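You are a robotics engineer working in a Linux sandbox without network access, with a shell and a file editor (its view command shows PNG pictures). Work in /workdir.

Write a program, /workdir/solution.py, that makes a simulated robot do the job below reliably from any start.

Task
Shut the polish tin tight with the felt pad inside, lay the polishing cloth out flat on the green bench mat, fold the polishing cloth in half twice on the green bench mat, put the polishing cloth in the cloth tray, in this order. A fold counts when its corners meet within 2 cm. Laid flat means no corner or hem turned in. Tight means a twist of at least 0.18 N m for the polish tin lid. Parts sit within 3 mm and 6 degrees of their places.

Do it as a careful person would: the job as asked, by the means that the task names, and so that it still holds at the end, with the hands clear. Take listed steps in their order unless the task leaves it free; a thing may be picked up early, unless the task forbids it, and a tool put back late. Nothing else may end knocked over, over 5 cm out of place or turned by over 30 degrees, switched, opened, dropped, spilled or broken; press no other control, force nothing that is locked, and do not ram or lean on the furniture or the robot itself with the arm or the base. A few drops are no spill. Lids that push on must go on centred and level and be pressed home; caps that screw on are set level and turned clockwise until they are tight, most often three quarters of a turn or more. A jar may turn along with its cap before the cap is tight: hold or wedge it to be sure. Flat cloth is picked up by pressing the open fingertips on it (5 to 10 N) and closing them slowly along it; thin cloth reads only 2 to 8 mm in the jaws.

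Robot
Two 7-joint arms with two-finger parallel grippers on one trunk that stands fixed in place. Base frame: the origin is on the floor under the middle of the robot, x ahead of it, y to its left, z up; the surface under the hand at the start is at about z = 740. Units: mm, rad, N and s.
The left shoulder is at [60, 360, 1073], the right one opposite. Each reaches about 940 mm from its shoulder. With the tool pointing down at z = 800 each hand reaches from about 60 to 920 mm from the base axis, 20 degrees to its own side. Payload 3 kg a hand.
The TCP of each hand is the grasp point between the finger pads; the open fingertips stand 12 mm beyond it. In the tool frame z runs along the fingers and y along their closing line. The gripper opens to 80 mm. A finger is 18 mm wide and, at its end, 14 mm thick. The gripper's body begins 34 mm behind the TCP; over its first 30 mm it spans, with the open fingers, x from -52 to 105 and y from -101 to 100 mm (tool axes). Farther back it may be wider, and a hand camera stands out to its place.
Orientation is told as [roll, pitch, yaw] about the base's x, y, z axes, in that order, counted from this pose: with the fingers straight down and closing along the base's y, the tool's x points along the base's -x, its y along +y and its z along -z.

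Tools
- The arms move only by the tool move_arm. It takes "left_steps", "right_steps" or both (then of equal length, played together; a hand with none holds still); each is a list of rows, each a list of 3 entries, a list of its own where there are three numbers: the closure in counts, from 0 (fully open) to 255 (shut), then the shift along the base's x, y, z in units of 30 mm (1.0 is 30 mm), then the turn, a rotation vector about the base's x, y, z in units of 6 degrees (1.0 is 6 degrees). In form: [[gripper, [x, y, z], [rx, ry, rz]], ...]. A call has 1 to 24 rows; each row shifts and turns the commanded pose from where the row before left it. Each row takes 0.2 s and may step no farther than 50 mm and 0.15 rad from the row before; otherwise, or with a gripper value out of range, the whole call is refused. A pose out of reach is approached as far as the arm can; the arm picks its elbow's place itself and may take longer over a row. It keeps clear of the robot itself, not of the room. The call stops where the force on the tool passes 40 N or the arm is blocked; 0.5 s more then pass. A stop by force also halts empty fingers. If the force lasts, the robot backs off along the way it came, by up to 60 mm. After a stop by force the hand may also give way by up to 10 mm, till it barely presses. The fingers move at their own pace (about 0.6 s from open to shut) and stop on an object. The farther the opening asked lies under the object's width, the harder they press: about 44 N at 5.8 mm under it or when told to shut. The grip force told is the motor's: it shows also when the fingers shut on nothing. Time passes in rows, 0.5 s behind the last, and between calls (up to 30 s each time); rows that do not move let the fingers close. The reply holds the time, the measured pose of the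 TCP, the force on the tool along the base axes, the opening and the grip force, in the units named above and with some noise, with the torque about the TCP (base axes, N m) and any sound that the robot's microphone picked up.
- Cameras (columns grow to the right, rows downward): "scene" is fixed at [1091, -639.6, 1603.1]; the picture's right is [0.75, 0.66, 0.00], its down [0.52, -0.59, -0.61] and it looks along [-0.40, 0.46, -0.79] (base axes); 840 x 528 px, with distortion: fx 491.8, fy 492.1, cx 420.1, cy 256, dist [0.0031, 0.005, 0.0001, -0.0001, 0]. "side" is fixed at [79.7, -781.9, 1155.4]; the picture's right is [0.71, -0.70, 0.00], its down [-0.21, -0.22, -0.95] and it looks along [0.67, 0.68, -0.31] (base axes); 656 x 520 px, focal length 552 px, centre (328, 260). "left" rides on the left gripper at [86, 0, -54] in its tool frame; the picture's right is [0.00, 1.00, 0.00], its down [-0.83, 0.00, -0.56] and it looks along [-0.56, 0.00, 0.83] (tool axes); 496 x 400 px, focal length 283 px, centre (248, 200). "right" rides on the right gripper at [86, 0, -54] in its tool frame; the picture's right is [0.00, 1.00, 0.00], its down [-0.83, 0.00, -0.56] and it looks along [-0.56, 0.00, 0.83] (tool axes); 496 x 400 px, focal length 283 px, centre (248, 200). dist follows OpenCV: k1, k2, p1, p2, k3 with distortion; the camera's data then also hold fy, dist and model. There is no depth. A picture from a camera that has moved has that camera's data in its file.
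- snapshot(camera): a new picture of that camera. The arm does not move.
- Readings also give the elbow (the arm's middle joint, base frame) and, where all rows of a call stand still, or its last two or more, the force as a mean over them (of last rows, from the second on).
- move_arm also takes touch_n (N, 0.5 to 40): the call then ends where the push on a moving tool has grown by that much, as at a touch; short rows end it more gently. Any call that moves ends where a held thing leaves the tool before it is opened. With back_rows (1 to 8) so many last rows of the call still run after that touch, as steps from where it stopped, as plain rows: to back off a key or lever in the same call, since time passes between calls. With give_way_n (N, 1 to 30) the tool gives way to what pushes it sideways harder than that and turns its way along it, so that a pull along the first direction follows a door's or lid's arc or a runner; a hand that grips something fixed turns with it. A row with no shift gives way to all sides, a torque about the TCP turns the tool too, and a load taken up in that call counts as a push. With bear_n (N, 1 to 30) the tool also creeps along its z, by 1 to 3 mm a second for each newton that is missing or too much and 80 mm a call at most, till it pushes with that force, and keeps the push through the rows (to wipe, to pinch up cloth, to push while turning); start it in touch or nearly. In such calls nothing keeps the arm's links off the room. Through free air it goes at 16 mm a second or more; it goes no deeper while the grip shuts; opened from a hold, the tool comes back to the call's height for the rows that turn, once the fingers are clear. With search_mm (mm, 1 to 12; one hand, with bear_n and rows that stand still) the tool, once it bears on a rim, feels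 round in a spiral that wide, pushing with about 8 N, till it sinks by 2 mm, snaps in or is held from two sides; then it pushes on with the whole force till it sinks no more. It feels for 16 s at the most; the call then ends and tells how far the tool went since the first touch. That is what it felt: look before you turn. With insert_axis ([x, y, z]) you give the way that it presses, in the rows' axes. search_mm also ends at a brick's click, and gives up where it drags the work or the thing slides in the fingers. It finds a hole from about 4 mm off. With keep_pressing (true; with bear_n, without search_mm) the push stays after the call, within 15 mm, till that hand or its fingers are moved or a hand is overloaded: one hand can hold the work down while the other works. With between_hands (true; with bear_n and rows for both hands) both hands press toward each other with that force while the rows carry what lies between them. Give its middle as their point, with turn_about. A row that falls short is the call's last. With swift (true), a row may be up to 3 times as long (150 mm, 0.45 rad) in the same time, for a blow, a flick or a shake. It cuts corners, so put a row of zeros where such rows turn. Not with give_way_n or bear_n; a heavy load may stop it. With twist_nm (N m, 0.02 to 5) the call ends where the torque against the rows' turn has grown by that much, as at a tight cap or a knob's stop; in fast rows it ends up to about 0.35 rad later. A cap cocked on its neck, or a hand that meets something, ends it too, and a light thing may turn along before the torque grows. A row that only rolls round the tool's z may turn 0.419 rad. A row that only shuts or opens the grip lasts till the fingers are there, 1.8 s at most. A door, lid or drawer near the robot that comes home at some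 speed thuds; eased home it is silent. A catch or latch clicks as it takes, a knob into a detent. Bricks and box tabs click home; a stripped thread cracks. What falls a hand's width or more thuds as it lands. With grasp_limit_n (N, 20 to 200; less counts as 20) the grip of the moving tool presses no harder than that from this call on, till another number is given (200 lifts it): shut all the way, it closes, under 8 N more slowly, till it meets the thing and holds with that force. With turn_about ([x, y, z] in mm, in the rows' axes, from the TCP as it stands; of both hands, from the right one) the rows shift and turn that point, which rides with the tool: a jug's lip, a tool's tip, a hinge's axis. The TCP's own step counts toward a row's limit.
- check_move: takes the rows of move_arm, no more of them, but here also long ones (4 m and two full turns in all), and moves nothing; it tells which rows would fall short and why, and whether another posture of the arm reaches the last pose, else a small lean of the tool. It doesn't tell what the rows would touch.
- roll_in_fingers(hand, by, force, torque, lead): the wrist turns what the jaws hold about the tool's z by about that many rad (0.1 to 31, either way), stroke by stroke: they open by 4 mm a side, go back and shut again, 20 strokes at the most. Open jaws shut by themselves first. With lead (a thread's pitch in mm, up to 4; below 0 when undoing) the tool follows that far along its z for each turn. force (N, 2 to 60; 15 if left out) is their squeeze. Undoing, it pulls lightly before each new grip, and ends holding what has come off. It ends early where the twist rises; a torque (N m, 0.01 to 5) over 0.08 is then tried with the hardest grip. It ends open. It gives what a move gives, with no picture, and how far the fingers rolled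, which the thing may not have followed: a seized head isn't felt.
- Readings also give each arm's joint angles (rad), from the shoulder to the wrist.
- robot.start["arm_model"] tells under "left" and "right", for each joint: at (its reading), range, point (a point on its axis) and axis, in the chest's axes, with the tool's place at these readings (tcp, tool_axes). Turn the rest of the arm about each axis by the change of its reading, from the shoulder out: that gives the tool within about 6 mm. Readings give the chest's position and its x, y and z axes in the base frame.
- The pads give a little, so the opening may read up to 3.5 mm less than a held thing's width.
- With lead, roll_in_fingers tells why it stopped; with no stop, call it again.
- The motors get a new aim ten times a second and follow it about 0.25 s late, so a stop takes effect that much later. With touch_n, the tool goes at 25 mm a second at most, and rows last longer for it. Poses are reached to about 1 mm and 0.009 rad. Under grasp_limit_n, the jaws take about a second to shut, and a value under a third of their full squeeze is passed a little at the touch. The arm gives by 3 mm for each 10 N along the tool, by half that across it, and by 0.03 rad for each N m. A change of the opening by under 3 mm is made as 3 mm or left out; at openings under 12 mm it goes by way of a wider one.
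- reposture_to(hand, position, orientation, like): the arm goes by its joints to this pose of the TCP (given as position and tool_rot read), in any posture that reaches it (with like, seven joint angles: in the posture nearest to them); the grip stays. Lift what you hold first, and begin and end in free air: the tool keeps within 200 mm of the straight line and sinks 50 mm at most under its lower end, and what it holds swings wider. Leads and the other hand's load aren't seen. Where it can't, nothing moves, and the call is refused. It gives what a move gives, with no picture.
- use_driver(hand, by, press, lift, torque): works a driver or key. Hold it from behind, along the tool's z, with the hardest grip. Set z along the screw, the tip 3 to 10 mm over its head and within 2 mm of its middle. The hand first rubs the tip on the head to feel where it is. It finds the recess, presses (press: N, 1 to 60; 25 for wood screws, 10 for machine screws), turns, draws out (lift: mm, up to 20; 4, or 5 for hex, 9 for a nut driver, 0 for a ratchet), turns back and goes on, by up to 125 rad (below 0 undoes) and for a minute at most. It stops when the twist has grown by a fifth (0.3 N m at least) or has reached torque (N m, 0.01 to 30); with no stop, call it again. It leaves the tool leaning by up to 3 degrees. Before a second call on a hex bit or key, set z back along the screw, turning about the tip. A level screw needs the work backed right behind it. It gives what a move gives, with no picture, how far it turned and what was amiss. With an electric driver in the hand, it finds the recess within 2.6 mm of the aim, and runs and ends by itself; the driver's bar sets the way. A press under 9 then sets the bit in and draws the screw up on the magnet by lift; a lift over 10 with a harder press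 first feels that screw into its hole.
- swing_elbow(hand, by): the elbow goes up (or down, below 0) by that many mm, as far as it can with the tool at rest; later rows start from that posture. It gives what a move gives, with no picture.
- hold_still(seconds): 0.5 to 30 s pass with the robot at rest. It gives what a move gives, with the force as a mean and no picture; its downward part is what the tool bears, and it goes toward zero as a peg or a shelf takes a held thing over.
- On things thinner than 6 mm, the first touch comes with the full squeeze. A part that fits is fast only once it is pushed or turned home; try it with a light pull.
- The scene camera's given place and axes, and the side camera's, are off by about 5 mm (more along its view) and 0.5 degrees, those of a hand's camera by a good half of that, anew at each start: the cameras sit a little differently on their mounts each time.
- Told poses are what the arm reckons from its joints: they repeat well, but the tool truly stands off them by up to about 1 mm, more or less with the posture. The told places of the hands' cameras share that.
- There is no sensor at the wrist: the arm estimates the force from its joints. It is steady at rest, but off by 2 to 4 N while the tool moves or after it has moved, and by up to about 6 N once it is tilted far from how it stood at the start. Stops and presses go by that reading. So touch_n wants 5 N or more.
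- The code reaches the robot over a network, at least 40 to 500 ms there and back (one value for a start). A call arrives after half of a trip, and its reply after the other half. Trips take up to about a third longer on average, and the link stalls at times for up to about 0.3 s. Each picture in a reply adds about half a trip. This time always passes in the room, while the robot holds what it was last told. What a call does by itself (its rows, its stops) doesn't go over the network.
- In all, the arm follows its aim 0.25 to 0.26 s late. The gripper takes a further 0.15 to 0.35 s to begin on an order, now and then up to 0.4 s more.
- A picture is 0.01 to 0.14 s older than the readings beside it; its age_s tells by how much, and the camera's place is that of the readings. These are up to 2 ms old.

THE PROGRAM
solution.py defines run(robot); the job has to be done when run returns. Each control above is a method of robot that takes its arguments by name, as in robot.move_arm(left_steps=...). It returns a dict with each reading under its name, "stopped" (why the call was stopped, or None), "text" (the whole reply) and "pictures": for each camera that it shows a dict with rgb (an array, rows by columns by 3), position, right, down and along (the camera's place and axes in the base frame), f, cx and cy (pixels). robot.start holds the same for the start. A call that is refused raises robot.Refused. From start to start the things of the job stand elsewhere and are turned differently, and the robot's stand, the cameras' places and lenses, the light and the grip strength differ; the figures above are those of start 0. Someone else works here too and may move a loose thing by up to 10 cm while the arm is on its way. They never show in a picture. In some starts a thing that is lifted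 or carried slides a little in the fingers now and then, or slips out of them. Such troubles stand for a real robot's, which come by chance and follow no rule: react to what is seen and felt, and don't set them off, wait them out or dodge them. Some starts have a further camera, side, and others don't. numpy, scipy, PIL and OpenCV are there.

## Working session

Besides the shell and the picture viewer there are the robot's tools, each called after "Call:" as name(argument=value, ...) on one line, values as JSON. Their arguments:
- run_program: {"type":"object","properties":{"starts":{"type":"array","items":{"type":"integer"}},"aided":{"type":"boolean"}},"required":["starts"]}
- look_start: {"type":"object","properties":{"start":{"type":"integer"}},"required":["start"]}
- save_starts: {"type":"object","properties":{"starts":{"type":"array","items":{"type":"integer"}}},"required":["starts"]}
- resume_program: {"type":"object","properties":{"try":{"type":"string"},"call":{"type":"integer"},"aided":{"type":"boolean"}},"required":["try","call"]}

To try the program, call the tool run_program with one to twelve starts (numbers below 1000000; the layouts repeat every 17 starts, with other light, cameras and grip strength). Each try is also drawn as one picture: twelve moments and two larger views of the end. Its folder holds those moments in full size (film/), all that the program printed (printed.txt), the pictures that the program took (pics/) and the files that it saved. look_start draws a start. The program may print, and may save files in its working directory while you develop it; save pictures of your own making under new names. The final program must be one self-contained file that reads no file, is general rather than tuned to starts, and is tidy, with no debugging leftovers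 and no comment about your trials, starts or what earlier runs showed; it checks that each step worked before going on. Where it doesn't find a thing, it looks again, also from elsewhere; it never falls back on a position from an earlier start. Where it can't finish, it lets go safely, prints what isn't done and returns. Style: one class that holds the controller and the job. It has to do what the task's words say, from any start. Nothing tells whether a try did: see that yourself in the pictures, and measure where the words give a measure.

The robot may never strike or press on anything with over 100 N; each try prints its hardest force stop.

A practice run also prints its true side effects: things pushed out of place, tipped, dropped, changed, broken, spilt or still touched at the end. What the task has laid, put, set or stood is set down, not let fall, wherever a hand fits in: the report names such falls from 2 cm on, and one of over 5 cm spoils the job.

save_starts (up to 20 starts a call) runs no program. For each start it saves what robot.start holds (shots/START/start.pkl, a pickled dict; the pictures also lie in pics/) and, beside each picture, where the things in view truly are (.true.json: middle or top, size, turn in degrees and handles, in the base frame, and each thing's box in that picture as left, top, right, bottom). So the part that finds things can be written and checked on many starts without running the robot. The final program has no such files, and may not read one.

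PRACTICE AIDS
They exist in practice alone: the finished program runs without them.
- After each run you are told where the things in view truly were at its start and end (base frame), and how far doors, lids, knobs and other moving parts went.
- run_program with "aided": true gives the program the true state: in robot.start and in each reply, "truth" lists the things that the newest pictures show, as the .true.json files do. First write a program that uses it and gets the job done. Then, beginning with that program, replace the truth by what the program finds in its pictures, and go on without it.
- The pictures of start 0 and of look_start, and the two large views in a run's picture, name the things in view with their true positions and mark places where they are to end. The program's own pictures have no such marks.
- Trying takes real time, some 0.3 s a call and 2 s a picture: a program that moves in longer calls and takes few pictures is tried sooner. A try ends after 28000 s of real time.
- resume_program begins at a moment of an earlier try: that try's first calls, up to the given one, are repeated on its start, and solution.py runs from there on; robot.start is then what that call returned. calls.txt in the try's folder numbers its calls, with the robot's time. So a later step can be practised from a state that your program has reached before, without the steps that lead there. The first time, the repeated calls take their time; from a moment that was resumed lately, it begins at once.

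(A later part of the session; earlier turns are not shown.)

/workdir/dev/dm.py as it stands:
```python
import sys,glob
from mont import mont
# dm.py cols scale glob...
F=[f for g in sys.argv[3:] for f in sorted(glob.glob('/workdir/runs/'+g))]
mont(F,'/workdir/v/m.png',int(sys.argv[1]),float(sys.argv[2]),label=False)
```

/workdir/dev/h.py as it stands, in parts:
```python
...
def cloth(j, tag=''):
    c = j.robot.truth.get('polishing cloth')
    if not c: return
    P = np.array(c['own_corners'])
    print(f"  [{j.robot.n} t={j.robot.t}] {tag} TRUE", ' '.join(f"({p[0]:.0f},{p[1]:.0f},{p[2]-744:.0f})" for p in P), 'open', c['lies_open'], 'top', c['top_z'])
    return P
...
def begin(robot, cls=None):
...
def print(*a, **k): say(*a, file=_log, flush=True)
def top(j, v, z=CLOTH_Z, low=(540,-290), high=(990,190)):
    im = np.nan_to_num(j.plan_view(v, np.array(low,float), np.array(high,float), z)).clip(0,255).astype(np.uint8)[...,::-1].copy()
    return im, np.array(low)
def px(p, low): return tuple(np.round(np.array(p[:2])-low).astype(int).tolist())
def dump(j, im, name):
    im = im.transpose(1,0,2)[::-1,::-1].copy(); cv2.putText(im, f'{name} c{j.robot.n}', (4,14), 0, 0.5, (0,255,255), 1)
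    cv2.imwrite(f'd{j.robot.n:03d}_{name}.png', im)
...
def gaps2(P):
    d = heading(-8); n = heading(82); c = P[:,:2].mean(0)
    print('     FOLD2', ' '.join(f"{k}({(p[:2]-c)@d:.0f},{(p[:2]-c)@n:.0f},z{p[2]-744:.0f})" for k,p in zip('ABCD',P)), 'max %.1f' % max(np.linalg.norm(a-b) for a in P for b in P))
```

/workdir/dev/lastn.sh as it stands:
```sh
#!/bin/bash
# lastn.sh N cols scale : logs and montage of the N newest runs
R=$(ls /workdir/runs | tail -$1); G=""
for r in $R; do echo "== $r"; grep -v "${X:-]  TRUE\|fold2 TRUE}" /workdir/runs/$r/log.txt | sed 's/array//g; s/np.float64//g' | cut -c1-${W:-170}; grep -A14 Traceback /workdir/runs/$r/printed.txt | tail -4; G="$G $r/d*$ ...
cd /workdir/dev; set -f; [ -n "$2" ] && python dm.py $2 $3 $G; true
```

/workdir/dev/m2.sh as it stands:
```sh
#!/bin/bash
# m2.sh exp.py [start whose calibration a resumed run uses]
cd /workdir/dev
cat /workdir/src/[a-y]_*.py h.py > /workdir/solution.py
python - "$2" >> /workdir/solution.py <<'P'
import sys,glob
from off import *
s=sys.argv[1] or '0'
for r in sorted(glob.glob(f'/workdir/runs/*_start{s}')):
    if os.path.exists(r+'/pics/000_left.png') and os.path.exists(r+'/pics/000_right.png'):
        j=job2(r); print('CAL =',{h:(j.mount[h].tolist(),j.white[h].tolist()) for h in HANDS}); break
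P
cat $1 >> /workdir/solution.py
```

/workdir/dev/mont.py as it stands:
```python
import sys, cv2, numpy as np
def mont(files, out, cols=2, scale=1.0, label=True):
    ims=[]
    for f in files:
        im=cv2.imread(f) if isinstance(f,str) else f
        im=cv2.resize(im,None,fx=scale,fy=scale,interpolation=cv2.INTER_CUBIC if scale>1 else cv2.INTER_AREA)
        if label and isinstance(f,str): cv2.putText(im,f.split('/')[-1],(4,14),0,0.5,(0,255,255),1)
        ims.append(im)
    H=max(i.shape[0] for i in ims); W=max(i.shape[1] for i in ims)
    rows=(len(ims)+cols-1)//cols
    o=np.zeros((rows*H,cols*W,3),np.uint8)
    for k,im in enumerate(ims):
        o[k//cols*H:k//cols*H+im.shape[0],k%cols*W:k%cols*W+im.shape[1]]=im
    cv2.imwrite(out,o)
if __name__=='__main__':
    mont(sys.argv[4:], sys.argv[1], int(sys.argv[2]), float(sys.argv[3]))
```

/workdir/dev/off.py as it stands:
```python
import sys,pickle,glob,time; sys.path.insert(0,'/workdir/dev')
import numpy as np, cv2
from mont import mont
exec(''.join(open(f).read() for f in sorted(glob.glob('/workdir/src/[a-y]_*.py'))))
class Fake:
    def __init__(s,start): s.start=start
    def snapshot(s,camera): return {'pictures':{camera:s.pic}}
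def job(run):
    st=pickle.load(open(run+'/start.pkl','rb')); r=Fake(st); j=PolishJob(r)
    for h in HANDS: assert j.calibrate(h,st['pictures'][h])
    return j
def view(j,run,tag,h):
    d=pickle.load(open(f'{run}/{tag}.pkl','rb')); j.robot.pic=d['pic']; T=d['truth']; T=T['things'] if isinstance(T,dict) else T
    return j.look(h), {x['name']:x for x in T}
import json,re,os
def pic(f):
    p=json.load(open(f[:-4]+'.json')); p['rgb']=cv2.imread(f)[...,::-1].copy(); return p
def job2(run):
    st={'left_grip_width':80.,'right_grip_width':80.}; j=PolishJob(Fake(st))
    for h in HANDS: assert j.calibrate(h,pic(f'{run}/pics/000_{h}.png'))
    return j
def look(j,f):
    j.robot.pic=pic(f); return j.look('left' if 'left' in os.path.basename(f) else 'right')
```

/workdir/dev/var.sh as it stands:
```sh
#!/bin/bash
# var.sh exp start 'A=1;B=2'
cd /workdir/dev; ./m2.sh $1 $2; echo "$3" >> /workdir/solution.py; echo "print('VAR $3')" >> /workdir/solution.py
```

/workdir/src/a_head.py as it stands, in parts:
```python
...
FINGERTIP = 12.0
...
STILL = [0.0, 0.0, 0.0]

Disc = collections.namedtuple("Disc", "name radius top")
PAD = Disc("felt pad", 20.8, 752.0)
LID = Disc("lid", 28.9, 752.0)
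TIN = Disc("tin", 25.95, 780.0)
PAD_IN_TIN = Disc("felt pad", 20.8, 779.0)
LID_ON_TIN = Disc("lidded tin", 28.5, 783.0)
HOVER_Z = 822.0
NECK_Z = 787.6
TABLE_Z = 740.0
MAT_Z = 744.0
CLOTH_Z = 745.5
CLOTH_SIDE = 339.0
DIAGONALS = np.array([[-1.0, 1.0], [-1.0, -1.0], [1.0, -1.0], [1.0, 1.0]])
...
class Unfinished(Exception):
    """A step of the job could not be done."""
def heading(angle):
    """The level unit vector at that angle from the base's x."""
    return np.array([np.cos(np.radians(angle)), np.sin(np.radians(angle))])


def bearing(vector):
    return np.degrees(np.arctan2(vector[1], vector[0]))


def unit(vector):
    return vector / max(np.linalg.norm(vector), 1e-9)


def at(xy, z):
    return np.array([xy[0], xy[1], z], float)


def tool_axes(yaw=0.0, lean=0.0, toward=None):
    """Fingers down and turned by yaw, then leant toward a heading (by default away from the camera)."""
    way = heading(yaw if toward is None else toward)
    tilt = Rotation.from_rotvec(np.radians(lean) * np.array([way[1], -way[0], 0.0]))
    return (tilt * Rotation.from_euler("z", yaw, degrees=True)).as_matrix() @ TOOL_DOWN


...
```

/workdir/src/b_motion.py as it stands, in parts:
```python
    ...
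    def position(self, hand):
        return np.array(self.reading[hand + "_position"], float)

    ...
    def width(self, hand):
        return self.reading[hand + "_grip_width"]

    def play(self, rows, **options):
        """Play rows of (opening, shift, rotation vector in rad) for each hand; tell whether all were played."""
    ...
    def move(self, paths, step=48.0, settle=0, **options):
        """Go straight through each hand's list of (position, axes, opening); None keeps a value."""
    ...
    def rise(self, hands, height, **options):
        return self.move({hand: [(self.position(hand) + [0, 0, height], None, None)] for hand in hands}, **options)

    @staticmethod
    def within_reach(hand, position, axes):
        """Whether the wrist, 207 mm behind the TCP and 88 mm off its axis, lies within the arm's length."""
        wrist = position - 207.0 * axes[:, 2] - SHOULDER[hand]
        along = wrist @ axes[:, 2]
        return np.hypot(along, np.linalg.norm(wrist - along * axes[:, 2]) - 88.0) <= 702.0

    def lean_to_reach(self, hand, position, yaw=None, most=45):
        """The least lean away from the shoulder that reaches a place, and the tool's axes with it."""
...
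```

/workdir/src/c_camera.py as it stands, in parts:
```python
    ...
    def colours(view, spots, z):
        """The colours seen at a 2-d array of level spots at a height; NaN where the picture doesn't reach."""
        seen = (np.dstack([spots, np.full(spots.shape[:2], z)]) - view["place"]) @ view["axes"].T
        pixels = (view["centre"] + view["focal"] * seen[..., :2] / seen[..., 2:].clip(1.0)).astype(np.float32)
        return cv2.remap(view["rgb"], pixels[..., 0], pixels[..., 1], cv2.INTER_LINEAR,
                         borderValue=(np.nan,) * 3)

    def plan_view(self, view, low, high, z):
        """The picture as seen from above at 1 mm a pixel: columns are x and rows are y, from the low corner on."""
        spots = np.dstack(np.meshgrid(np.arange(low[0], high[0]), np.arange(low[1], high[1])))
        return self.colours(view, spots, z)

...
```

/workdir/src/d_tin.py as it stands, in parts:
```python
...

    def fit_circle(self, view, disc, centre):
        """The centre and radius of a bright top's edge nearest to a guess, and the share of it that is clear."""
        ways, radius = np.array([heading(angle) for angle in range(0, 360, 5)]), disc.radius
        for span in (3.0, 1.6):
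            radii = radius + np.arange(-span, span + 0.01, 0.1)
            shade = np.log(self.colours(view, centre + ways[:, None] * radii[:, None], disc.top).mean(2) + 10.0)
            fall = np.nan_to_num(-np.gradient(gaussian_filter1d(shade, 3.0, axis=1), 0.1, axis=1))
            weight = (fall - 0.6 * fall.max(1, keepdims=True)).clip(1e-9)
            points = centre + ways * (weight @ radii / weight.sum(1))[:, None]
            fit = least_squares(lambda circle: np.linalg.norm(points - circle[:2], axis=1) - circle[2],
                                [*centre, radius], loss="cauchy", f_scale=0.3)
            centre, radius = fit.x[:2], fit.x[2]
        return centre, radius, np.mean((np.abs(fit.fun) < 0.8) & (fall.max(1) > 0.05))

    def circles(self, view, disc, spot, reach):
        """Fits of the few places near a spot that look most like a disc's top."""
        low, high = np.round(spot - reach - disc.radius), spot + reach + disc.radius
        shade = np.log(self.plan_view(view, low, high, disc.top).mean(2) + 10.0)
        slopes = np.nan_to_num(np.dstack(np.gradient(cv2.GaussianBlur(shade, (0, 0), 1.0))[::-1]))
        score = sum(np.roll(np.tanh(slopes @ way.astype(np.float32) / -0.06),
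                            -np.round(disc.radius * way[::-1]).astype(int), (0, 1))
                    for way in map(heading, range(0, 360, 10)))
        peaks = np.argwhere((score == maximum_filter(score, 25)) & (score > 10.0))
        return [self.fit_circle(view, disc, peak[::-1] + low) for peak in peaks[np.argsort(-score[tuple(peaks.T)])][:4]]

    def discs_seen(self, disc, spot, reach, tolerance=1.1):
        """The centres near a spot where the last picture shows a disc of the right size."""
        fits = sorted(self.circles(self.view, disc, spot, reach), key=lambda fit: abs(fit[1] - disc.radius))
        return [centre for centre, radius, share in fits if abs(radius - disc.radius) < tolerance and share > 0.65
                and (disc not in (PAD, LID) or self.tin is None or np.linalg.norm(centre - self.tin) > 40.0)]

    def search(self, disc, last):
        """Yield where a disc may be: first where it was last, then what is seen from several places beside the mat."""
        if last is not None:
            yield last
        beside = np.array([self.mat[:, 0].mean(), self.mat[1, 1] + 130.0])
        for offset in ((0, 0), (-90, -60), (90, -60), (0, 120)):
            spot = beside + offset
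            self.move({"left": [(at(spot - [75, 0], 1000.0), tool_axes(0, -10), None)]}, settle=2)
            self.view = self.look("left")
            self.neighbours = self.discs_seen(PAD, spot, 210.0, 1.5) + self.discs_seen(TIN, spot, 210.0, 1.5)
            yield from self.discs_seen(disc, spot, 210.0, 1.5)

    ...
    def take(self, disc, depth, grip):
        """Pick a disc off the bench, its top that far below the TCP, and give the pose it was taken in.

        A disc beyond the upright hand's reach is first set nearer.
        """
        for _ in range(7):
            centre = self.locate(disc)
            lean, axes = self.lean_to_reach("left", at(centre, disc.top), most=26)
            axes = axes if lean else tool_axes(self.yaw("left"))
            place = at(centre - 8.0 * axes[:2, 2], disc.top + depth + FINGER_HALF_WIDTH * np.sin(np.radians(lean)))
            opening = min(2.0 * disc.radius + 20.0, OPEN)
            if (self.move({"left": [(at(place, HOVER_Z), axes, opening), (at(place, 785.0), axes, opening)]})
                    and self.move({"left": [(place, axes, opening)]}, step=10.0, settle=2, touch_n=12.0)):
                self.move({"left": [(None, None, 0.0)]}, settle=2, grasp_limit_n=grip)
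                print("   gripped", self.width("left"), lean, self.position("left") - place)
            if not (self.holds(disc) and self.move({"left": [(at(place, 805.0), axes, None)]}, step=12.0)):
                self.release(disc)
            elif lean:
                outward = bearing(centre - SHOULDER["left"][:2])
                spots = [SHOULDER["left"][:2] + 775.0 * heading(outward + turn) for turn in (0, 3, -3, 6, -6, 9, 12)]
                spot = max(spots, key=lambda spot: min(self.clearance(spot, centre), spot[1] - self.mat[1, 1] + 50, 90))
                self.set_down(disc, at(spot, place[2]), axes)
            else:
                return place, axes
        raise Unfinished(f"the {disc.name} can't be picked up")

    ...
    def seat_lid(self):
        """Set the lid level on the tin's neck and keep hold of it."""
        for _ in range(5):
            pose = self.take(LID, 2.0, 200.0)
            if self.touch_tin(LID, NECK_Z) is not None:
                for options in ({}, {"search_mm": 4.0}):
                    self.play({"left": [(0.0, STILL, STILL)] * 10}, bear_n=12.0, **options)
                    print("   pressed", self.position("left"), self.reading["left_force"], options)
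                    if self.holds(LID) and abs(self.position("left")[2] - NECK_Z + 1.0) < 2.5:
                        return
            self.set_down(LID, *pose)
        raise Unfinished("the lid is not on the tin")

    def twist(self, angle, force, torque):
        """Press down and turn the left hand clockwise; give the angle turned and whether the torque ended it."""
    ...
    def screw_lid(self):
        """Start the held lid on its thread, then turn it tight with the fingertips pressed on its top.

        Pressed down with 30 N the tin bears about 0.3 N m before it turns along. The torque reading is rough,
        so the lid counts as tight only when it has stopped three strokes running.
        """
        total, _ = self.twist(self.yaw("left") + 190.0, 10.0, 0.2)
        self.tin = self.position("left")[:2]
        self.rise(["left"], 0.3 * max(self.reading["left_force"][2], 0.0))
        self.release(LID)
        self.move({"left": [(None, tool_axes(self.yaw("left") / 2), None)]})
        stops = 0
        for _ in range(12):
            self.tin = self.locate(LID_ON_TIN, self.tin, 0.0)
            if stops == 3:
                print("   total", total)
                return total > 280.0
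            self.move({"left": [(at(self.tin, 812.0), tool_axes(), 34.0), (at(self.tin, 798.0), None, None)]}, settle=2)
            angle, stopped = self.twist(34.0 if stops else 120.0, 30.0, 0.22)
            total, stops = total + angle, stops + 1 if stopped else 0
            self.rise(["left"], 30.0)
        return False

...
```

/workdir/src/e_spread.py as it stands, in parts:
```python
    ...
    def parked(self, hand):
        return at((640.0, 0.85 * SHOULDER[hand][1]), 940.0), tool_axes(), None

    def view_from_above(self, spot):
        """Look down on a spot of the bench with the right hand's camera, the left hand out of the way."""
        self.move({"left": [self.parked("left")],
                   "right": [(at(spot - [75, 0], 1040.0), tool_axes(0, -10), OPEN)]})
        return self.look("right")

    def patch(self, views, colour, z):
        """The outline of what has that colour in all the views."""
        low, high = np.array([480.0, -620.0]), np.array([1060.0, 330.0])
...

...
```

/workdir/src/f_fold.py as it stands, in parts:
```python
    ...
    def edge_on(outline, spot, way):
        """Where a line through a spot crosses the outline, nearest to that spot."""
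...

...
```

View /workdir/v/m.png

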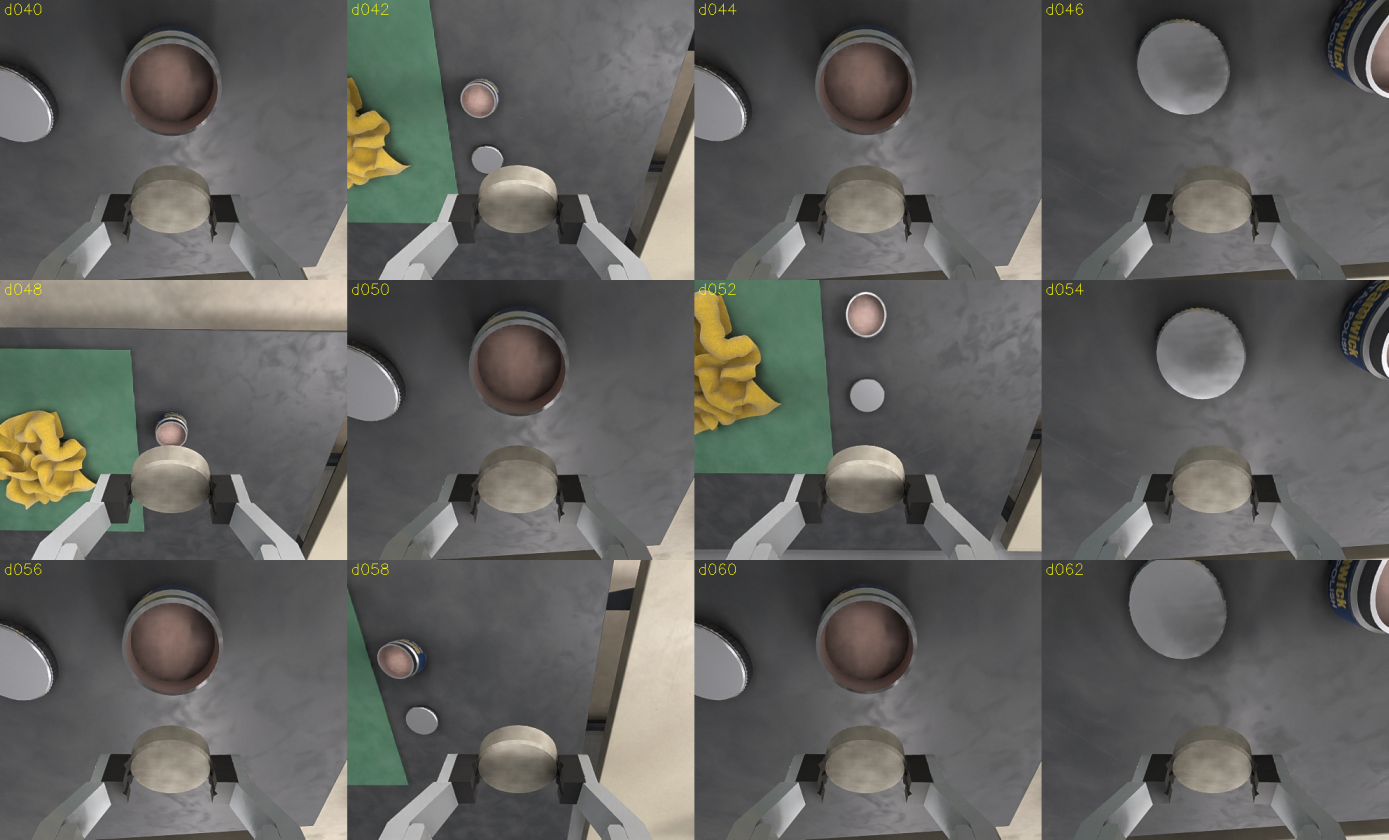

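```bash
cd /workdir; ls runs/104_start1/pics | head -12 | tr '\n' ' '; python - <<'E'
s=open('src/a_head.py').read()
s=s.replace('"name radius top"','"name radius top warm"').replace('20.8, 752.0)','20.8, 752.0, False)').replace('28.9, 752.0)','28.9, 752.0, False)').replace('25.95, 780.0)','23.0, 780.0, True)').replace('20.8, 779.0)','20.8, 779.0, False)').replace('28.5, 783.0)','28.5, 783.0, False)').replace('NECK_Z = 787.6','NECK_Z = 788.6')
open('src/a_head.py','w').write(s)
s=open('src/d_tin.py').read()
s=s.replace('''    def fit_circle(self, view, disc, centre):''','''    @staticmethod
    def tone(disc, rgb):
        """What sets a disc off from the bench: its brightness or, for the tin's mouth, its warm colour."""
        if disc.warm:
            return 2.0 * np.log((rgb[..., 0] + 10.0) / (rgb[..., 2] + 10.0))
        return np.log(rgb.mean(2) + 10.0)

    def fit_circle(self, view, disc, centre):''')
s=s.replace("np.log(self.colours(view, centre + ways[:, None] * radii[:, None], disc.top).mean(2) + 10.0)","self.tone(disc, self.colours(view, centre + ways[:, None] * radii[:, None], disc.top))")
s=s.replace("np.log(self.plan_view(view, low, high, disc.top).mean(2) + 10.0)","self.tone(disc, self.plan_view(view, low, high, disc.top))")
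s=s.replace("self.take(LID, 2.0,","self.take(LID, 3.0,")
s=s.replace('''self.lean_to_reach("left", at(centre, disc.top), most=26)''','''self.lean_to_reach("left", at(centre + [8, 0], disc.top), most=26)''').replace("775.0 * heading","770.0 * heading")
s=s.replace('''            if stops == 3:
                print("   total", total)
                return total > 280.0''','''            if stops >= 3 and total > 280.0:
                print("   total", total)
                return True''').replace('''self.twist(34.0 if stops else 120.0, 30.0, 0.22)
            total, stops = total + angle, stops + 1 if stopped else 0''','''self.twist(34.0 if stops else 120.0, 30.0, 0.23)
            total += angle
            stops = 0 if not stopped else stops + 1 if angle < 20.0 else 1''').replace("for _ in range(12):","for _ in range(15):")
open('src/d_tin.py','w').write(s)
E
cat > dev/t2.py <<'E'
from off import *
np.set_printoptions(precision=2,suppress=True,linewidth=200)
import sys
E=[]
for r in sorted(glob.glob('/workdir/runs/10[14]_start*')):
    j=job2(r); L=open(r+'/log.txt').read()
    m=re.search(r'LOCATE tin \[ *([-\d.]+) +([-\d.]+) *\] \[ *([-\d.]+) +([-\d.]+)',L); v=list(map(float,m.groups())); tr=np.array([v[0]-v[2],v[1]-v[3]]); line=[]
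    for f in sorted(glob.glob(r+'/pics/*_left.png'))[1:13]:
        view=look(j,f); d=np.linalg.norm(view['place'][:2]-tr); hi=view['place'][2]>1000
        if not hi and d>60: continue
        F=j.circles(view,TIN,tr,100 if not hi else 150); ok=[x for x in F if np.linalg.norm(x[0]-tr)<6]; bad=[x for x in F if np.linalg.norm(x[0]-tr)>=6 and x[2]>0.5]
        line.append(('S' if hi else 'c')+(f'{ok[0][1]-23:.1f},{ok[0][2]:.1f}' if ok else '--')+''.join(f'!{x[1]-23:.1f},{x[2]:.1f}' for x in bad))
        if ok and not hi: E.append([*(ok[0][0]-tr),ok[0][1]])
    print(r[-10:],' '.join(line))
print(np.mean(E,0),np.std(E,0))
E
cd dev; OMP_NUM_THREADS=1 python t2.py
```

```text
000_left.json 000_left.png 000_right.json 000_right.png 000_scene.json 000_scene.png 000_side.json 000_side.png 002_left.json 002_left.png 005_left.json 005_left.png 101_start0 S0.3,1.0!-1.2,0.7 c0.5,1.0!-0.0,0.6 S0.3,1.0!-1.6,0.9 c0.8,1.0 c0.4,0.9 S-0.2,1.0 c0.3,0.9 c0.3,0.9 c--
101_start3 S0.5,1.0!-0.2,0.5 c0.6,1.0 S0.4,1.0!-0.6,0.6!-1.5,0.8 c0.7,1.0 c0.4,1.0 S0.3,1.0!-1.5,0.5 c0.4,1.0 c0.5,1.0 c--
101_start9 S0.6,1.0!-1.7,0.9!-0.2,0.6 c0.9,1.0!-0.4,0.5 S0.7,1.0!-1.6,0.9!-0.6,0.5!-0.9,0.5 c-- c0.9,1.0 c0.6,1.0!-0.6,0.5 S0.3,1.0!-0.0,0.6!1.0,0.6 c0.7,1.0 S0.3,1.0!0.1,0.6!-1.2,0.5 c0.6,0.9
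104_start1 S0.5,1.0!-1.1,0.8 c0.6,1.0 S0.5,1.0!-1.9,0.9 c0.6,1.0 S0.5,1.0 c0.6,1.0 S0.4,1.0!0.5,0.7!-0.6,0.6 c0.4,1.0 c0.6,1.0 S0.5,1.0!-1.8,0.9!0.3,0.5
104_start2 S0.5,1.0!0.2,0.6 c0.7,1.0 S0.6,1.0!0.1,0.6!-1.8,0.8 c-- c0.7,1.0 c0.5,0.9 S0.2,1.0!-0.4,0.6 c0.6,1.0 c-- c-- c--
104_start4 S0.2,1.0!-1.6,0.5 c0.7,1.0!0.1,0.9 S0.2,1.0!-1.8,0.6 c0.8,1.0!-0.1,1.0 c0.4,1.0!0.2,0.9 S-0.2,0.9!-1.7,0.6 c--!-0.5,0.9 c0.4,1.0 c-- c-- c--
104_start5 S0.4,1.0 c0.5,1.0 S0.4,1.0 S0.4,1.0 c0.7,1.0 c0.3,1.0 S-0.0,0.9 S-0.0,0.9
104_start6 S0.4,1.0!-1.4,0.5!-1.6,0.9!-0.1,0.5 c0.8,1.0!0.2,0.6 S0.5,1.0!0.4,0.6!-1.6,0.9 c0.9,1.0 c0.5,1.0 S0.2,0.9!-0.8,0.5!-0.3,0.6!0.6,0.6 S0.3,0.9!0.3,0.6 S0.3,0.9!-0.9,0.5!1.0,0.5
104_start7 S0.1,1.0!-1.4,1.0 c0.7,1.0 S0.1,1.0!-1.6,1.0 c0.8,1.0 c0.3,1.0 S-0.3,1.0!0.1,0.5 c0.4,1.0 c-- c-- c--
[ 0.68  0.37 23.59] [0.7  0.52 0.17]
```

```bash
cd /workdir; sed -i 's/Disc("tin", 23.0/Disc("tin", 23.5/' src/a_head.py; sed -i 's/return 2.0 \* np.log((rgb/return np.log((rgb/; s/key=lambda fit: abs(fit\[1\] - disc.radius))/key=lambda fit: -fit[2])/' src/d_tin.py; cd dev; sed -i 's/-23:/-23.5:/g' t2.py;  OMP_NUM_THREADS=1 python t2.py
```

```text
101_start0 S-0.2,1.0 c0.0,1.0 S-0.2,1.0 c0.3,1.0 c-0.1,0.9 S-0.7,1.0 c-0.2,0.9 c-0.2,0.9 c--
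101_start3 S-0.0,1.0!-0.1,0.5 c0.1,1.0 S-0.1,1.0 c0.2,1.0 c-0.1,1.0 S-0.2,0.8 c-0.1,1.0 c-0.0,1.0 c--
101_start9 S0.1,1.0!-0.2,0.5!-1.9,0.8 c0.4,1.0 S0.2,1.0!-1.9,0.7 c-- c0.4,1.0 c0.1,1.0 S-0.2,1.0 c0.2,1.0 S-0.2,1.0!-0.6,0.6 c0.1,0.9
104_start1 S0.0,1.0!-1.9,0.5 c0.1,1.0 S0.0,1.0 c0.1,1.0 S0.0,1.0 c0.1,1.0 S-0.1,1.0!0.0,0.6 c-0.1,1.0 c0.1,1.0 S0.0,1.0!-1.8,0.6
104_start2 S0.0,1.0 c0.2,1.0 S0.1,1.0 c-- c0.2,1.0 c0.0,0.9 S-0.3,1.0!-0.5,0.5 c0.1,1.0 c-- c-- c--
104_start4 S-0.3,1.0!-0.9,0.6 c0.2,1.0!-0.4,0.8 S-0.3,1.0!-1.1,0.5 c0.2,1.0 c-0.1,1.0!-0.3,0.7 S-0.5,0.6 c-- c-0.1,1.0 c-- c-- c--
104_start5 S-0.1,1.0 c0.0,1.0 S-0.1,1.0 S-0.1,1.0 c0.2,1.0 c-0.1,1.0 S-0.5,0.9 S-0.5,0.9
104_start6 S-0.1,1.0!-1.7,0.6 c0.3,1.0 S-0.0,1.0 c0.4,1.0 c0.0,1.0 S-0.3,0.9!-0.1,0.5 S-0.2,0.9 S-0.2,0.9!-0.2,0.5
104_start7 S-0.4,1.0 c0.2,1.0 S-0.4,1.0 c0.3,1.0 c-0.2,1.0 S-0.8,1.0 c-0.1,1.0 c-- c-- c--
[ 0.68  0.37 23.59] [0.7  0.52 0.17]
```

```bash
cd /workdir; grep -n -A16 "^def rake\|^def unrake" dev/base.py | head -50; for r in runs/098_* runs/088_*; do echo $r $(tail -1 $r/calls.txt | cut -d' ' -f1); done | tr '\n' ' '
```

```text
148:def rake(b, T, w=60, force=8, rows=8, keep=1.0, z0=765, **kw):
149-    """T: hand -> (outer finger inner-face xy, unit dir (outer->inner), yaw, tilt deg). inner finger stays."""
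150-    P = {}; tail = {}
151-    for h,(o,d,yaw,tilt) in T.items():
152-        d = np.array(d,float); o = np.array(o,float)
153-        R = ori(yaw, tilt, np.degrees(np.arctan2(d[1],d[0])))
154-        P[h] = (o+d*w/2-R[:2,2]*12, R)
155-        sh = [*(d*keep*w/2/rows/30), 0]
156-        tail[h] = [[cnt(w*(1-(i+1)/rows)), sh, Z] for i in range(rows)]
157-    return press(b, P, w, force, tail, **kw)
158-def lift(b, hs, dz=50): b.go(**{h: (b.pos(h)+[0,0,dz],None,255) for h in hs}, step=15, tag='lift')
159:def unrake(b, T, w, rows=4, z=766):
160-    b.go(**{h: (b.pos(h)*[1,1,0]+[0,0,z],None,None) for h in T}, step=15)
161-    b.raw(**{h+'_steps': [[cnt(w*(i+1)/rows), [*(-np.array(T[h][1])*w/2/rows/30),0], Z] for i in range(rows)]+[[cnt(w),Z,Z]]*2 for h in T})
162-    b.go(**{h: (b.pos(h)+[0,0,45],None,None) for h in T})
163-def chk(b, **T):
164-    rows = {}
165-    for h, W in T.items():
166-        p, R = b.pos(h), b.rot(h); rr = []
167-        for q, Q in W:
168-            rr.append([128, ((np.array(q)-p)/30).tolist(), (Rot.from_matrix(Q@R.T).as_rotvec()/np.radians(6)).tolist()]); p, R = np.array(q,float), Q
169-        rows[h+'_steps'] = rr
170-    return b.r.check_move(**rows)
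171-def u2(a): return np.array([np.cos(np.radians(a)), np.sin(np.radians(a)), 0.])
172-def nip(b, T, s=18, w=64, force=6, **kw):
173-    """T: hand -> (corner xy, inward deg, lean); camera outward"""
174-    P = {}
175-    for h,(c,a,lean) in T.items():
runs/098_start43 137 runs/098_start44 180 runs/098_start45 108 runs/098_start46 91 runs/098_start47 101 runs/098_start48 106 runs/088_start25 96 runs/088_start26 81 runs/088_start27 163 runs/088_start28 146 runs/088_start29 111 runs/088_start30 106 
```

```bash
cd /workdir; python - <<'E'
s=open('src/a_head.py').read()
s=s.replace('"name radius top warm"','"name radius top warm clear"').replace('20.8, 752.0, False)','20.8, 752.0, False, 0.8)').replace('28.9, 752.0, False)','28.9, 752.0, False, 0.65)').replace('780.0, True)','780.0, True, 0.82)').replace('779.0, False)','779.0, False, 0.75)').replace('783.0, False)','783.0, False, 0.65)')
s=s.replace('MAT_Z = 744.0\n','MAT_Z = 744.0\nTRAY_RIM_Z = 770.0\n')
open('src/a_head.py','w').write(s)
s=open('src/d_tin.py').read()
s=s.replace("reach, tolerance=1.1):","reach, slack=0.0):").replace('''        return [centre for centre, radius, share in fits if abs(radius - disc.radius) < tolerance and share > 0.65
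''','''        return [centre for centre, radius, share in fits
                if abs(radius - disc.radius) < 1.1 + 2.0 * slack and share > disc.clear - slack
''').replace("210.0, 1.5)","210.0, 0.15)")
open('src/d_tin.py','w').write(s)
E
cat > src/h_tray.py <<'E'


    # ------------------------------------------------------- putting the cloth away

    def find_area(self, name, colour, z, spots):
        """The low and high corner of a coloured thing, looked for from above each of the spots in turn."""
        for spot in spots:
            for _ in range(3):
                outline = self.patch([self.view_from_above(spot)], colour, z)
                if outline is None:
                    break
                area = np.array([outline.min(0), outline.max(0)], float)
                if np.linalg.norm(area.mean(0) - spot) < 50.0:
                    return area
                spot = area.mean(0)
        raise Unfinished(f"the {name} is not found")

    def rake(self, spot, outward, z):
        """Gather all layers at a folded edge: the inner finger stays put while the outer one sweeps the edge in."""
        axes = tool_axes(bearing(outward) + 90.0, 5.0, bearing(-outward))
        place = spot - 14.0 * outward - FINGERTIP * axes[:2, 2]
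        self.move({"left": [self.parked("left")], "right": [(at(place, 830.0), axes, 40.0)]})
        self.move({"right": [(at(place, z + 22.0), axes, 40.0)]}, step=25.0)
        sweep = [(opening, at(-5.0 * outward, 0.0), STILL) for opening in (30.0, 20.0, 10.0, 0.0)]
        self.play({"right": [(40.0, STILL, STILL)] * 7 + sweep + [(0.0, STILL, STILL)]},
                  bear_n=8.0, insert_axis=[0, 0, -1], grasp_limit_n=200)
        self.play({"right": [(0.0, [0, 0, 2.0], STILL)] * 2 + [(0.0, STILL, STILL)] * 3})
        print("  raked", self.width("right"), self.position("right"))
        return 1.2 < self.width("right") < 16.0

    def put_away(self, outward):
        """Draw the folded cloth by its closed edge over the tray's rim and lay it inside."""
        beside = np.array([self.mat[:, 0].mean(), self.mat[0, 1] - 150.0])
        tray = self.find_area("cloth tray", "blue", TRAY_RIM_Z, [beside + [0, shift] for shift in (0, -120, 120)])
        middle = tray.mean(0)
        outline = self.patch([self.view_from_above(self.mat.mean(0) - [50, 80])], "yellow", CLOTH_Z + 3.0)
        along = np.array([-outward[1], outward[0]])
        centre = sum(way * np.percentile(outline @ way, [10, 90]).mean() for way in (outward, along))
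        ends = [self.edge_on(outline, centre + CLOTH_SIDE / 4 * outward + aside * along, outward) for aside in (-40, 40)]
        spine, along = np.mean(ends, axis=0), unit(ends[1] - ends[0])
        outward = np.array([along[1], -along[0]])
        print("  tray", tray.ravel(), "spine", spine, bearing(outward))
        self.rake(spine, outward, MAT_Z)
        start, axes = self.position("right"), tool_axes()
        self.move({"right": [(start + at(5.0 * outward, 30.0), tool_axes(bearing(along)), None),
                             (at(start[:2] + 45.0 * outward, Z1), None, None),
                             (at(middle + [-10, 135], Z2), axes, None), (at(middle + [0, 65], Z3), None, None),
                             (at(middle - [0, 15], 795.0), None, None), (at(middle - [0, 57], 768.0), None, None)]},
                  step=15.0)
        self.play({"right": [(opening, [0, -3.75, 0], STILL) for opening in (7.5, 15.0, 22.5, 30.0)]
                   + [(30.0, STILL, STILL)] * 2})
        self.rise(["right"], 60.0)
        return middle
E
cat > dev/e68.py <<'E'
def fin(j, c):
    v=j.view_from_above(c); P=cloth(j); im,low=top(j,v,low=(630,-550),high=(900,-280))
    for p, k in zip(P, ((255,0,0),(0,0,255),(255,0,255),(255,255,0))): cv2.circle(im, px(p,low), 2, k, 1)
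    dump(j,im,'tray'); gaps2(P)
def run(robot):
    j = begin(robot, Dev); j.mat=np.array([[552,-267],[979,168.]]); gaps2(cloth(j))
    fin(j, j.put_away(heading(262)))
E
dev/var.sh e68.py 46 'Z1=825.;Z2=835.;Z3=830.'
```

```text
(no output)
```

Call:
resume_program(try="098_start46", call=91, aided=true)

```text
start 46: the program ran to its end; ended at 214 s after 14 calls; force stops 0; side effects: none; picture: runs/105_start46/film.png
truly, at the start (base frame, mm): polish tin middle [654.0, 242.0, 760.0], turned -108.0 degrees; felt pad middle [735.0, 303.0, 746.0], turned -108.0 degrees; polish tin lid middle [850.0, 252.0, 746.0], turned -105.0 degrees; polishing cloth middle [765.0, -29.0, 759.0], its own corners [[660.0, 30.0, 745.0], [696.0, -147.0, 745.0], [853.0, -96.0, 745.0], [822.0, 88.0, 745.0]], 33% lying open; green bench mat top [765.0, -50.0, 744.0], turned -90.0 degrees; cloth tray top [765.0, -415.0, 744.0], turned -90.0 degrees
truly, at the end (base frame, mm): polish tin middle [654.0, 242.0, 760.0], turned -108.0 degrees; felt pad middle [735.0, 303.0, 746.0], turned -108.0 degrees; polish tin lid middle [850.0, 252.0, 746.0], turned -105.0 degrees; polishing cloth middle [764.0, -407.0, 749.0], its own corners [[666.0, -344.0, 750.0], [683.0, -328.0, 745.0], [689.0, -328.0, 747.0], [684.0, -324.0, 748.0]], 27% lying open; green bench mat top [765.0, -50.0, 744.0], turned -90.0 degrees; cloth tray top [765.0, -415.0, 744.0], turned -90.0 degrees; cloth tray middle [765.0, -415.0, 755.0], turned -90.0 degrees
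```

```bash
cd /workdir; dev/lastn.sh 1 1 2
```

```text
== 105_start46
VAR Z1=825.;Z2=835.;Z3=830.
     FOLD2 A(-8,2,z6) B(-1,-3,z1) C(6,-3,z3) D(2,5,z4) max 15.1
  tray [ 647. -533.  886. -297.] spine [ 685.3 -209.2] -95.03155650205434
  raked 11.3 [ 687.4 -176.4  759.8]
     FOLD2 A(-13,-15,z6) B(2,3,z1) C(8,4,z3) D(2,7,z4) max 28.2
```

View /workdir/v/m.png

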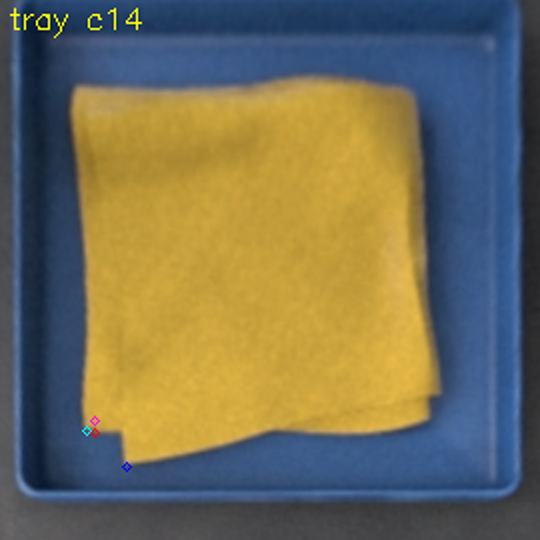

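```bash
cd /workdir; cat > dev/e69.py <<'E'
def fin(j, c):
    v=j.view_from_above(c); P=cloth(j); im,low=top(j,v,low=(630,-550),high=(900,-280))
    for p, k in zip(P, ((255,0,0),(0,0,255),(255,0,255),(255,255,0))): cv2.circle(im, px(p,low), 2, k, 1)
    dump(j,im,'tray'); gaps2(P)
def hand(j,name,h='right'):
    im=j.look(h)['rgb'].clip(0,255).astype(np.uint8)[...,::-1]; cv2.imwrite(f'd{j.robot.n:03d}_{name}.png', im[100:400,98:398]); gaps2(cloth(j))
class D(Dev):
    def move(s, paths, *a, **k):
        if len(paths.get('right',[]))==6:
            hand(s,'raked')
            for g in paths['right']:
                super().move({'right':[g]},*a,**k); hand(s,'carry')
            return True
        return super().move(paths,*a,**k)
    def rise(s,*a,**k):
        hand(s,'open'); return super().rise(*a,**k)
def run(robot):
    j = begin(robot, D); j.mat=np.array([[552,-267],[979,168.]]); gaps2(cloth(j))
    fin(j, j.put_away(heading(262)))
E
dev/var.sh e69.py 46 'Z1=825.;Z2=835.;Z3=830.'
```

```text
(no output)
```

Call:
resume_program(try="098_start46", call=91, aided=true)

```text
start 46: the program ran to its end; ended at 217 s after 26 calls; force stops 0; side effects: none; picture: runs/106_start46/film.png
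truly, at the start (base frame, mm): polish tin middle [654.0, 242.0, 760.0], turned -108.0 degrees; felt pad middle [735.0, 303.0, 746.0], turned -108.0 degrees; polish tin lid middle [850.0, 252.0, 746.0], turned -105.0 degrees; polishing cloth middle [765.0, -29.0, 759.0], its own corners [[660.0, 30.0, 745.0], [696.0, -147.0, 745.0], [853.0, -96.0, 745.0], [822.0, 88.0, 745.0]], 33% lying open; green bench mat top [765.0, -50.0, 744.0], turned -90.0 degrees; cloth tray top [765.0, -415.0, 744.0], turned -90.0 degrees
truly, at the end (base frame, mm): polish tin middle [654.0, 242.0, 760.0], turned -108.0 degrees; felt pad middle [735.0, 303.0, 746.0], turned -108.0 degrees; polish tin lid middle [850.0, 252.0, 746.0], turned -105.0 degrees; polishing cloth middle [762.0, -409.0, 749.0], its own corners [[668.0, -342.0, 750.0], [680.0, -331.0, 746.0], [686.0, -330.0, 746.0], [681.0, -326.0, 748.0]], 27% lying open; green bench mat top [765.0, -50.0, 744.0], turned -90.0 degrees; cloth tray top [765.0, -415.0, 744.0], turned -90.0 degrees; cloth tray middle [765.0, -415.0, 755.0], turned -90.0 degrees
```

```bash
cd /workdir; dev/lastn.sh 1 5 1
```

```text
== 106_start46
VAR Z1=825.;Z2=835.;Z3=830.
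     FOLD2 A(-8,2,z6) B(-1,-3,z1) C(6,-3,z3) D(2,5,z4) max 15.1
  tray [ 647. -533.  886. -297.] spine [ 685.6 -209.1] -94.95509112208073
  raked 12.0 [ 689.2 -176.9  759.4]
     FOLD2 A(-7,1,z6) B(-1,-4,z2) C(6,-2,z2) D(2,5,z4) max 13.6
     FOLD2 A(-7,-1,z6) B(-1,-4,z2) C(7,-2,z3) D(2,6,z4) max 14.6
     FOLD2 A(-9,-6,z6) B(-0,-2,z2) C(7,1,z2) D(2,7,z4) max 17.9
     FOLD2 A(-4,-11,z6) B(0,-0,z2) C(5,4,z2) D(-1,7,z4) max 19.1
     FOLD2 A(-5,-10,z5) B(-1,-0,z1) C(6,3,z2) D(0,7,z4) max 17.9
     FOLD2 A(-9,-10,z11) B(1,3,z6) C(7,4,z11) D(2,3,z20) max 20.8
     FOLD2 A(-9,-12,z6) B(1,2,z2) C(7,4,z2) D(1,7,z4) max 22.6
     FOLD2 A(-9,-11,z6) B(1,1,z2) C(7,3,z2) D(1,7,z4) max 22.0
     FOLD2 A(-9,-11,z6) B(1,1,z2) C(7,3,z2) D(1,7,z4) max 22.0
```

View /workdir/v/m.png

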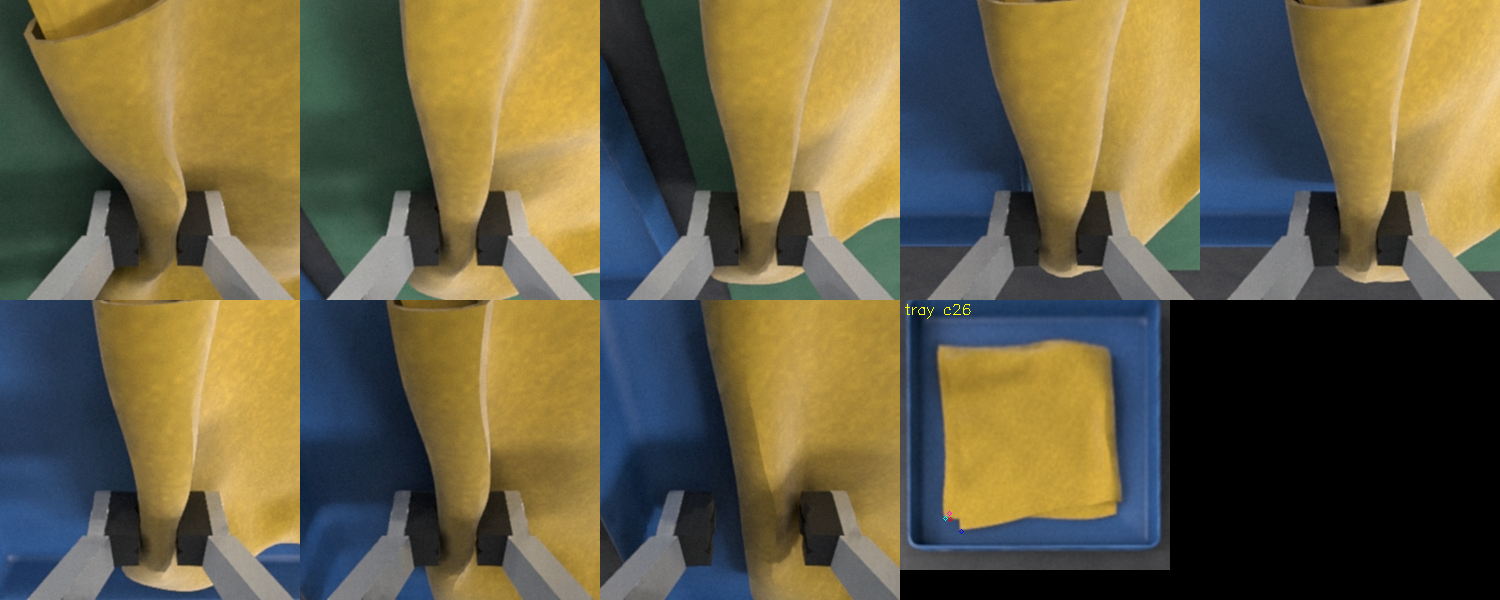

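```bash
cd /workdir; python - <<'E'
s=open('src/h_tray.py').read()
s=s.replace("spot - 14.0 * outward","spot - (RW / 2 - 6.0) * outward").replace("axes, 40.0)","axes, RW)").replace("[(opening, at(-5.0 * outward, 0.0), STILL) for opening in (30.0, 20.0, 10.0, 0.0)]","[(RW * share, at(-RW / 8 * outward, 0.0), STILL) for share in (0.75, 0.5, 0.25, 0.0)]").replace("[(40.0, STILL, STILL)] * 7","[(RW, STILL, STILL)] * 7")
s=s.replace("self.rake(spine, outward, MAT_Z)","self.rake(spine + RX * along, outward, MAT_Z); goal = middle + [RX, 40.0 - RW] * np.array([1, -1])").replace("at(middle + [","at(goal + [").replace("at(middle - [","at(goal - [")
open('src/h_tray.py','w').write(s)
s=open('dev/e69.py').read()
s=s.replace("""            for g in paths['right']:
                super().move({'right':[g]},*a,**k); hand(s,'carry')
""","""            for g in (paths['right'][:3],paths['right'][3:]):
                super().move({'right':g},*a,**k); hand(s,'carry')
""").replace("hand(s,'open'); ","")
open('dev/e69.py','w').write(s)
E
dev/var.sh e69.py 46 'Z1=815.;Z2=825.;Z3=820.;RW=28.;RX=0'
```

```text
(no output)
```

Call:
resume_program(try="098_start46", call=91, aided=true)

```text
start 46: the program ran to its end; ended at 216 s after 17 calls; force stops 0; side effects: none; picture: runs/107_start46/film.png
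truly, at the start (base frame, mm): polish tin middle [654.0, 242.0, 760.0], turned -108.0 degrees; felt pad middle [735.0, 303.0, 746.0], turned -108.0 degrees; polish tin lid middle [850.0, 252.0, 746.0], turned -105.0 degrees; polishing cloth middle [765.0, -29.0, 759.0], its own corners [[660.0, 30.0, 745.0], [696.0, -147.0, 745.0], [853.0, -96.0, 745.0], [822.0, 88.0, 745.0]], 33% lying open; green bench mat top [765.0, -50.0, 744.0], turned -90.0 degrees; cloth tray top [765.0, -415.0, 744.0], turned -90.0 degrees
truly, at the end (base frame, mm): polish tin middle [654.0, 242.0, 760.0], turned -108.0 degrees; felt pad middle [735.0, 303.0, 746.0], turned -108.0 degrees; polish tin lid middle [850.0, 252.0, 746.0], turned -105.0 degrees; polishing cloth middle [762.0, -415.0, 749.0], its own corners [[658.0, -360.0, 748.0], [681.0, -336.0, 745.0], [688.0, -336.0, 746.0], [681.0, -331.0, 748.0]], 28% lying open; green bench mat top [765.0, -50.0, 744.0], turned -90.0 degrees; cloth tray top [765.0, -415.0, 744.0], turned -90.0 degrees; cloth tray middle [765.0, -415.0, 755.0], turned -90.0 degrees
```

```bash
cd /workdir; dev/var.sh e69.py 46 'Z1=815.;Z2=825.;Z3=820.;RW=36.;RX=-35'
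```

```text
(no output)
```

Call:
resume_program(try="098_start46", call=91, aided=true)

```text
start 46: the program ran to its end; ended at 213 s after 17 calls; force stops 0; side effects: none; picture: runs/108_start46/film.png
truly, at the start (base frame, mm): polish tin middle [654.0, 242.0, 760.0], turned -108.0 degrees; felt pad middle [735.0, 303.0, 746.0], turned -108.0 degrees; polish tin lid middle [850.0, 252.0, 746.0], turned -105.0 degrees; polishing cloth middle [765.0, -29.0, 759.0], its own corners [[660.0, 30.0, 745.0], [696.0, -147.0, 745.0], [853.0, -96.0, 745.0], [822.0, 88.0, 745.0]], 33% lying open; green bench mat top [765.0, -50.0, 744.0], turned -90.0 degrees; cloth tray top [765.0, -415.0, 744.0], turned -90.0 degrees
truly, at the end (base frame, mm): polish tin middle [654.0, 242.0, 760.0], turned -108.0 degrees; felt pad middle [735.0, 303.0, 746.0], turned -108.0 degrees; polish tin lid middle [850.0, 252.0, 746.0], turned -105.0 degrees; polishing cloth middle [756.0, -406.0, 749.0], its own corners [[651.0, -348.0, 759.0], [670.0, -338.0, 746.0], [676.0, -335.0, 746.0], [667.0, -334.0, 748.0]], 27% lying open; green bench mat top [765.0, -50.0, 744.0], turned -90.0 degrees; cloth tray top [765.0, -415.0, 744.0], turned -90.0 degrees; cloth tray middle [765.0, -415.0, 755.0], turned -90.0 degrees
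```

```bash
cd /workdir; X='TRUE\|tray \[' dev/lastn.sh 2 4 0.8
```

```text
== 107_start46
VAR Z1=815.;Z2=825.;Z3=820.;RW=28.;RX=0
     FOLD2 A(-8,2,z6) B(-1,-3,z1) C(6,-3,z3) D(2,5,z4) max 15.1
  raked 4.0 [ 689.4 -188.2  766.1]
     FOLD2 A(-16,-15,z5) B(2,2,z1) C(9,3,z3) D(4,10,z4) max 32.6
     FOLD2 A(-9,-22,z5) B(1,4,z1) C(8,7,z3) D(-0,11,z4) max 33.6
     FOLD2 A(-16,-22,z4) B(4,6,z1) C(10,7,z2) D(2,10,z4) max 39.1
     FOLD2 A(-16,-22,z4) B(3,5,z1) C(10,6,z2) D(3,10,z4) max 38.5
== 108_start46
VAR Z1=815.;Z2=825.;Z3=820.;RW=36.;RX=-35
     FOLD2 A(-8,2,z6) B(-1,-3,z1) C(6,-3,z3) D(2,5,z4) max 15.1
  raked 6.2 [ 653.1 -179.3  763.2]
     FOLD2 A(-12,-4,z5) B(0,-1,z1) C(9,-1,z2) D(3,7,z4) max 21.2
     FOLD2 A(-8,-15,z5) B(2,2,z1) C(7,8,z2) D(-1,5,z4) max 27.8
     FOLD2 A(-13,-11,z16) B(3,2,z2) C(10,5,z2) D(-0,5,z4) max 31.5
     FOLD2 A(-14,-11,z15) B(4,1,z2) C(9,5,z2) D(0,5,z4) max 31.0
```

View /workdir/v/m.png

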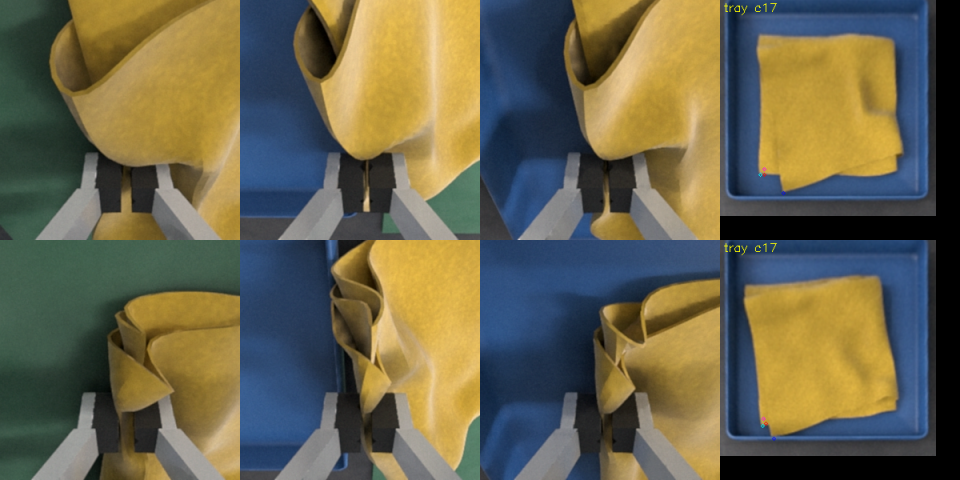

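```bash
cd /workdir; dev/var.sh e69.py 46 'Z1=795.;Z2=797.;Z3=797.;RW=52.;RX=0'
```

```text
(no output)
```

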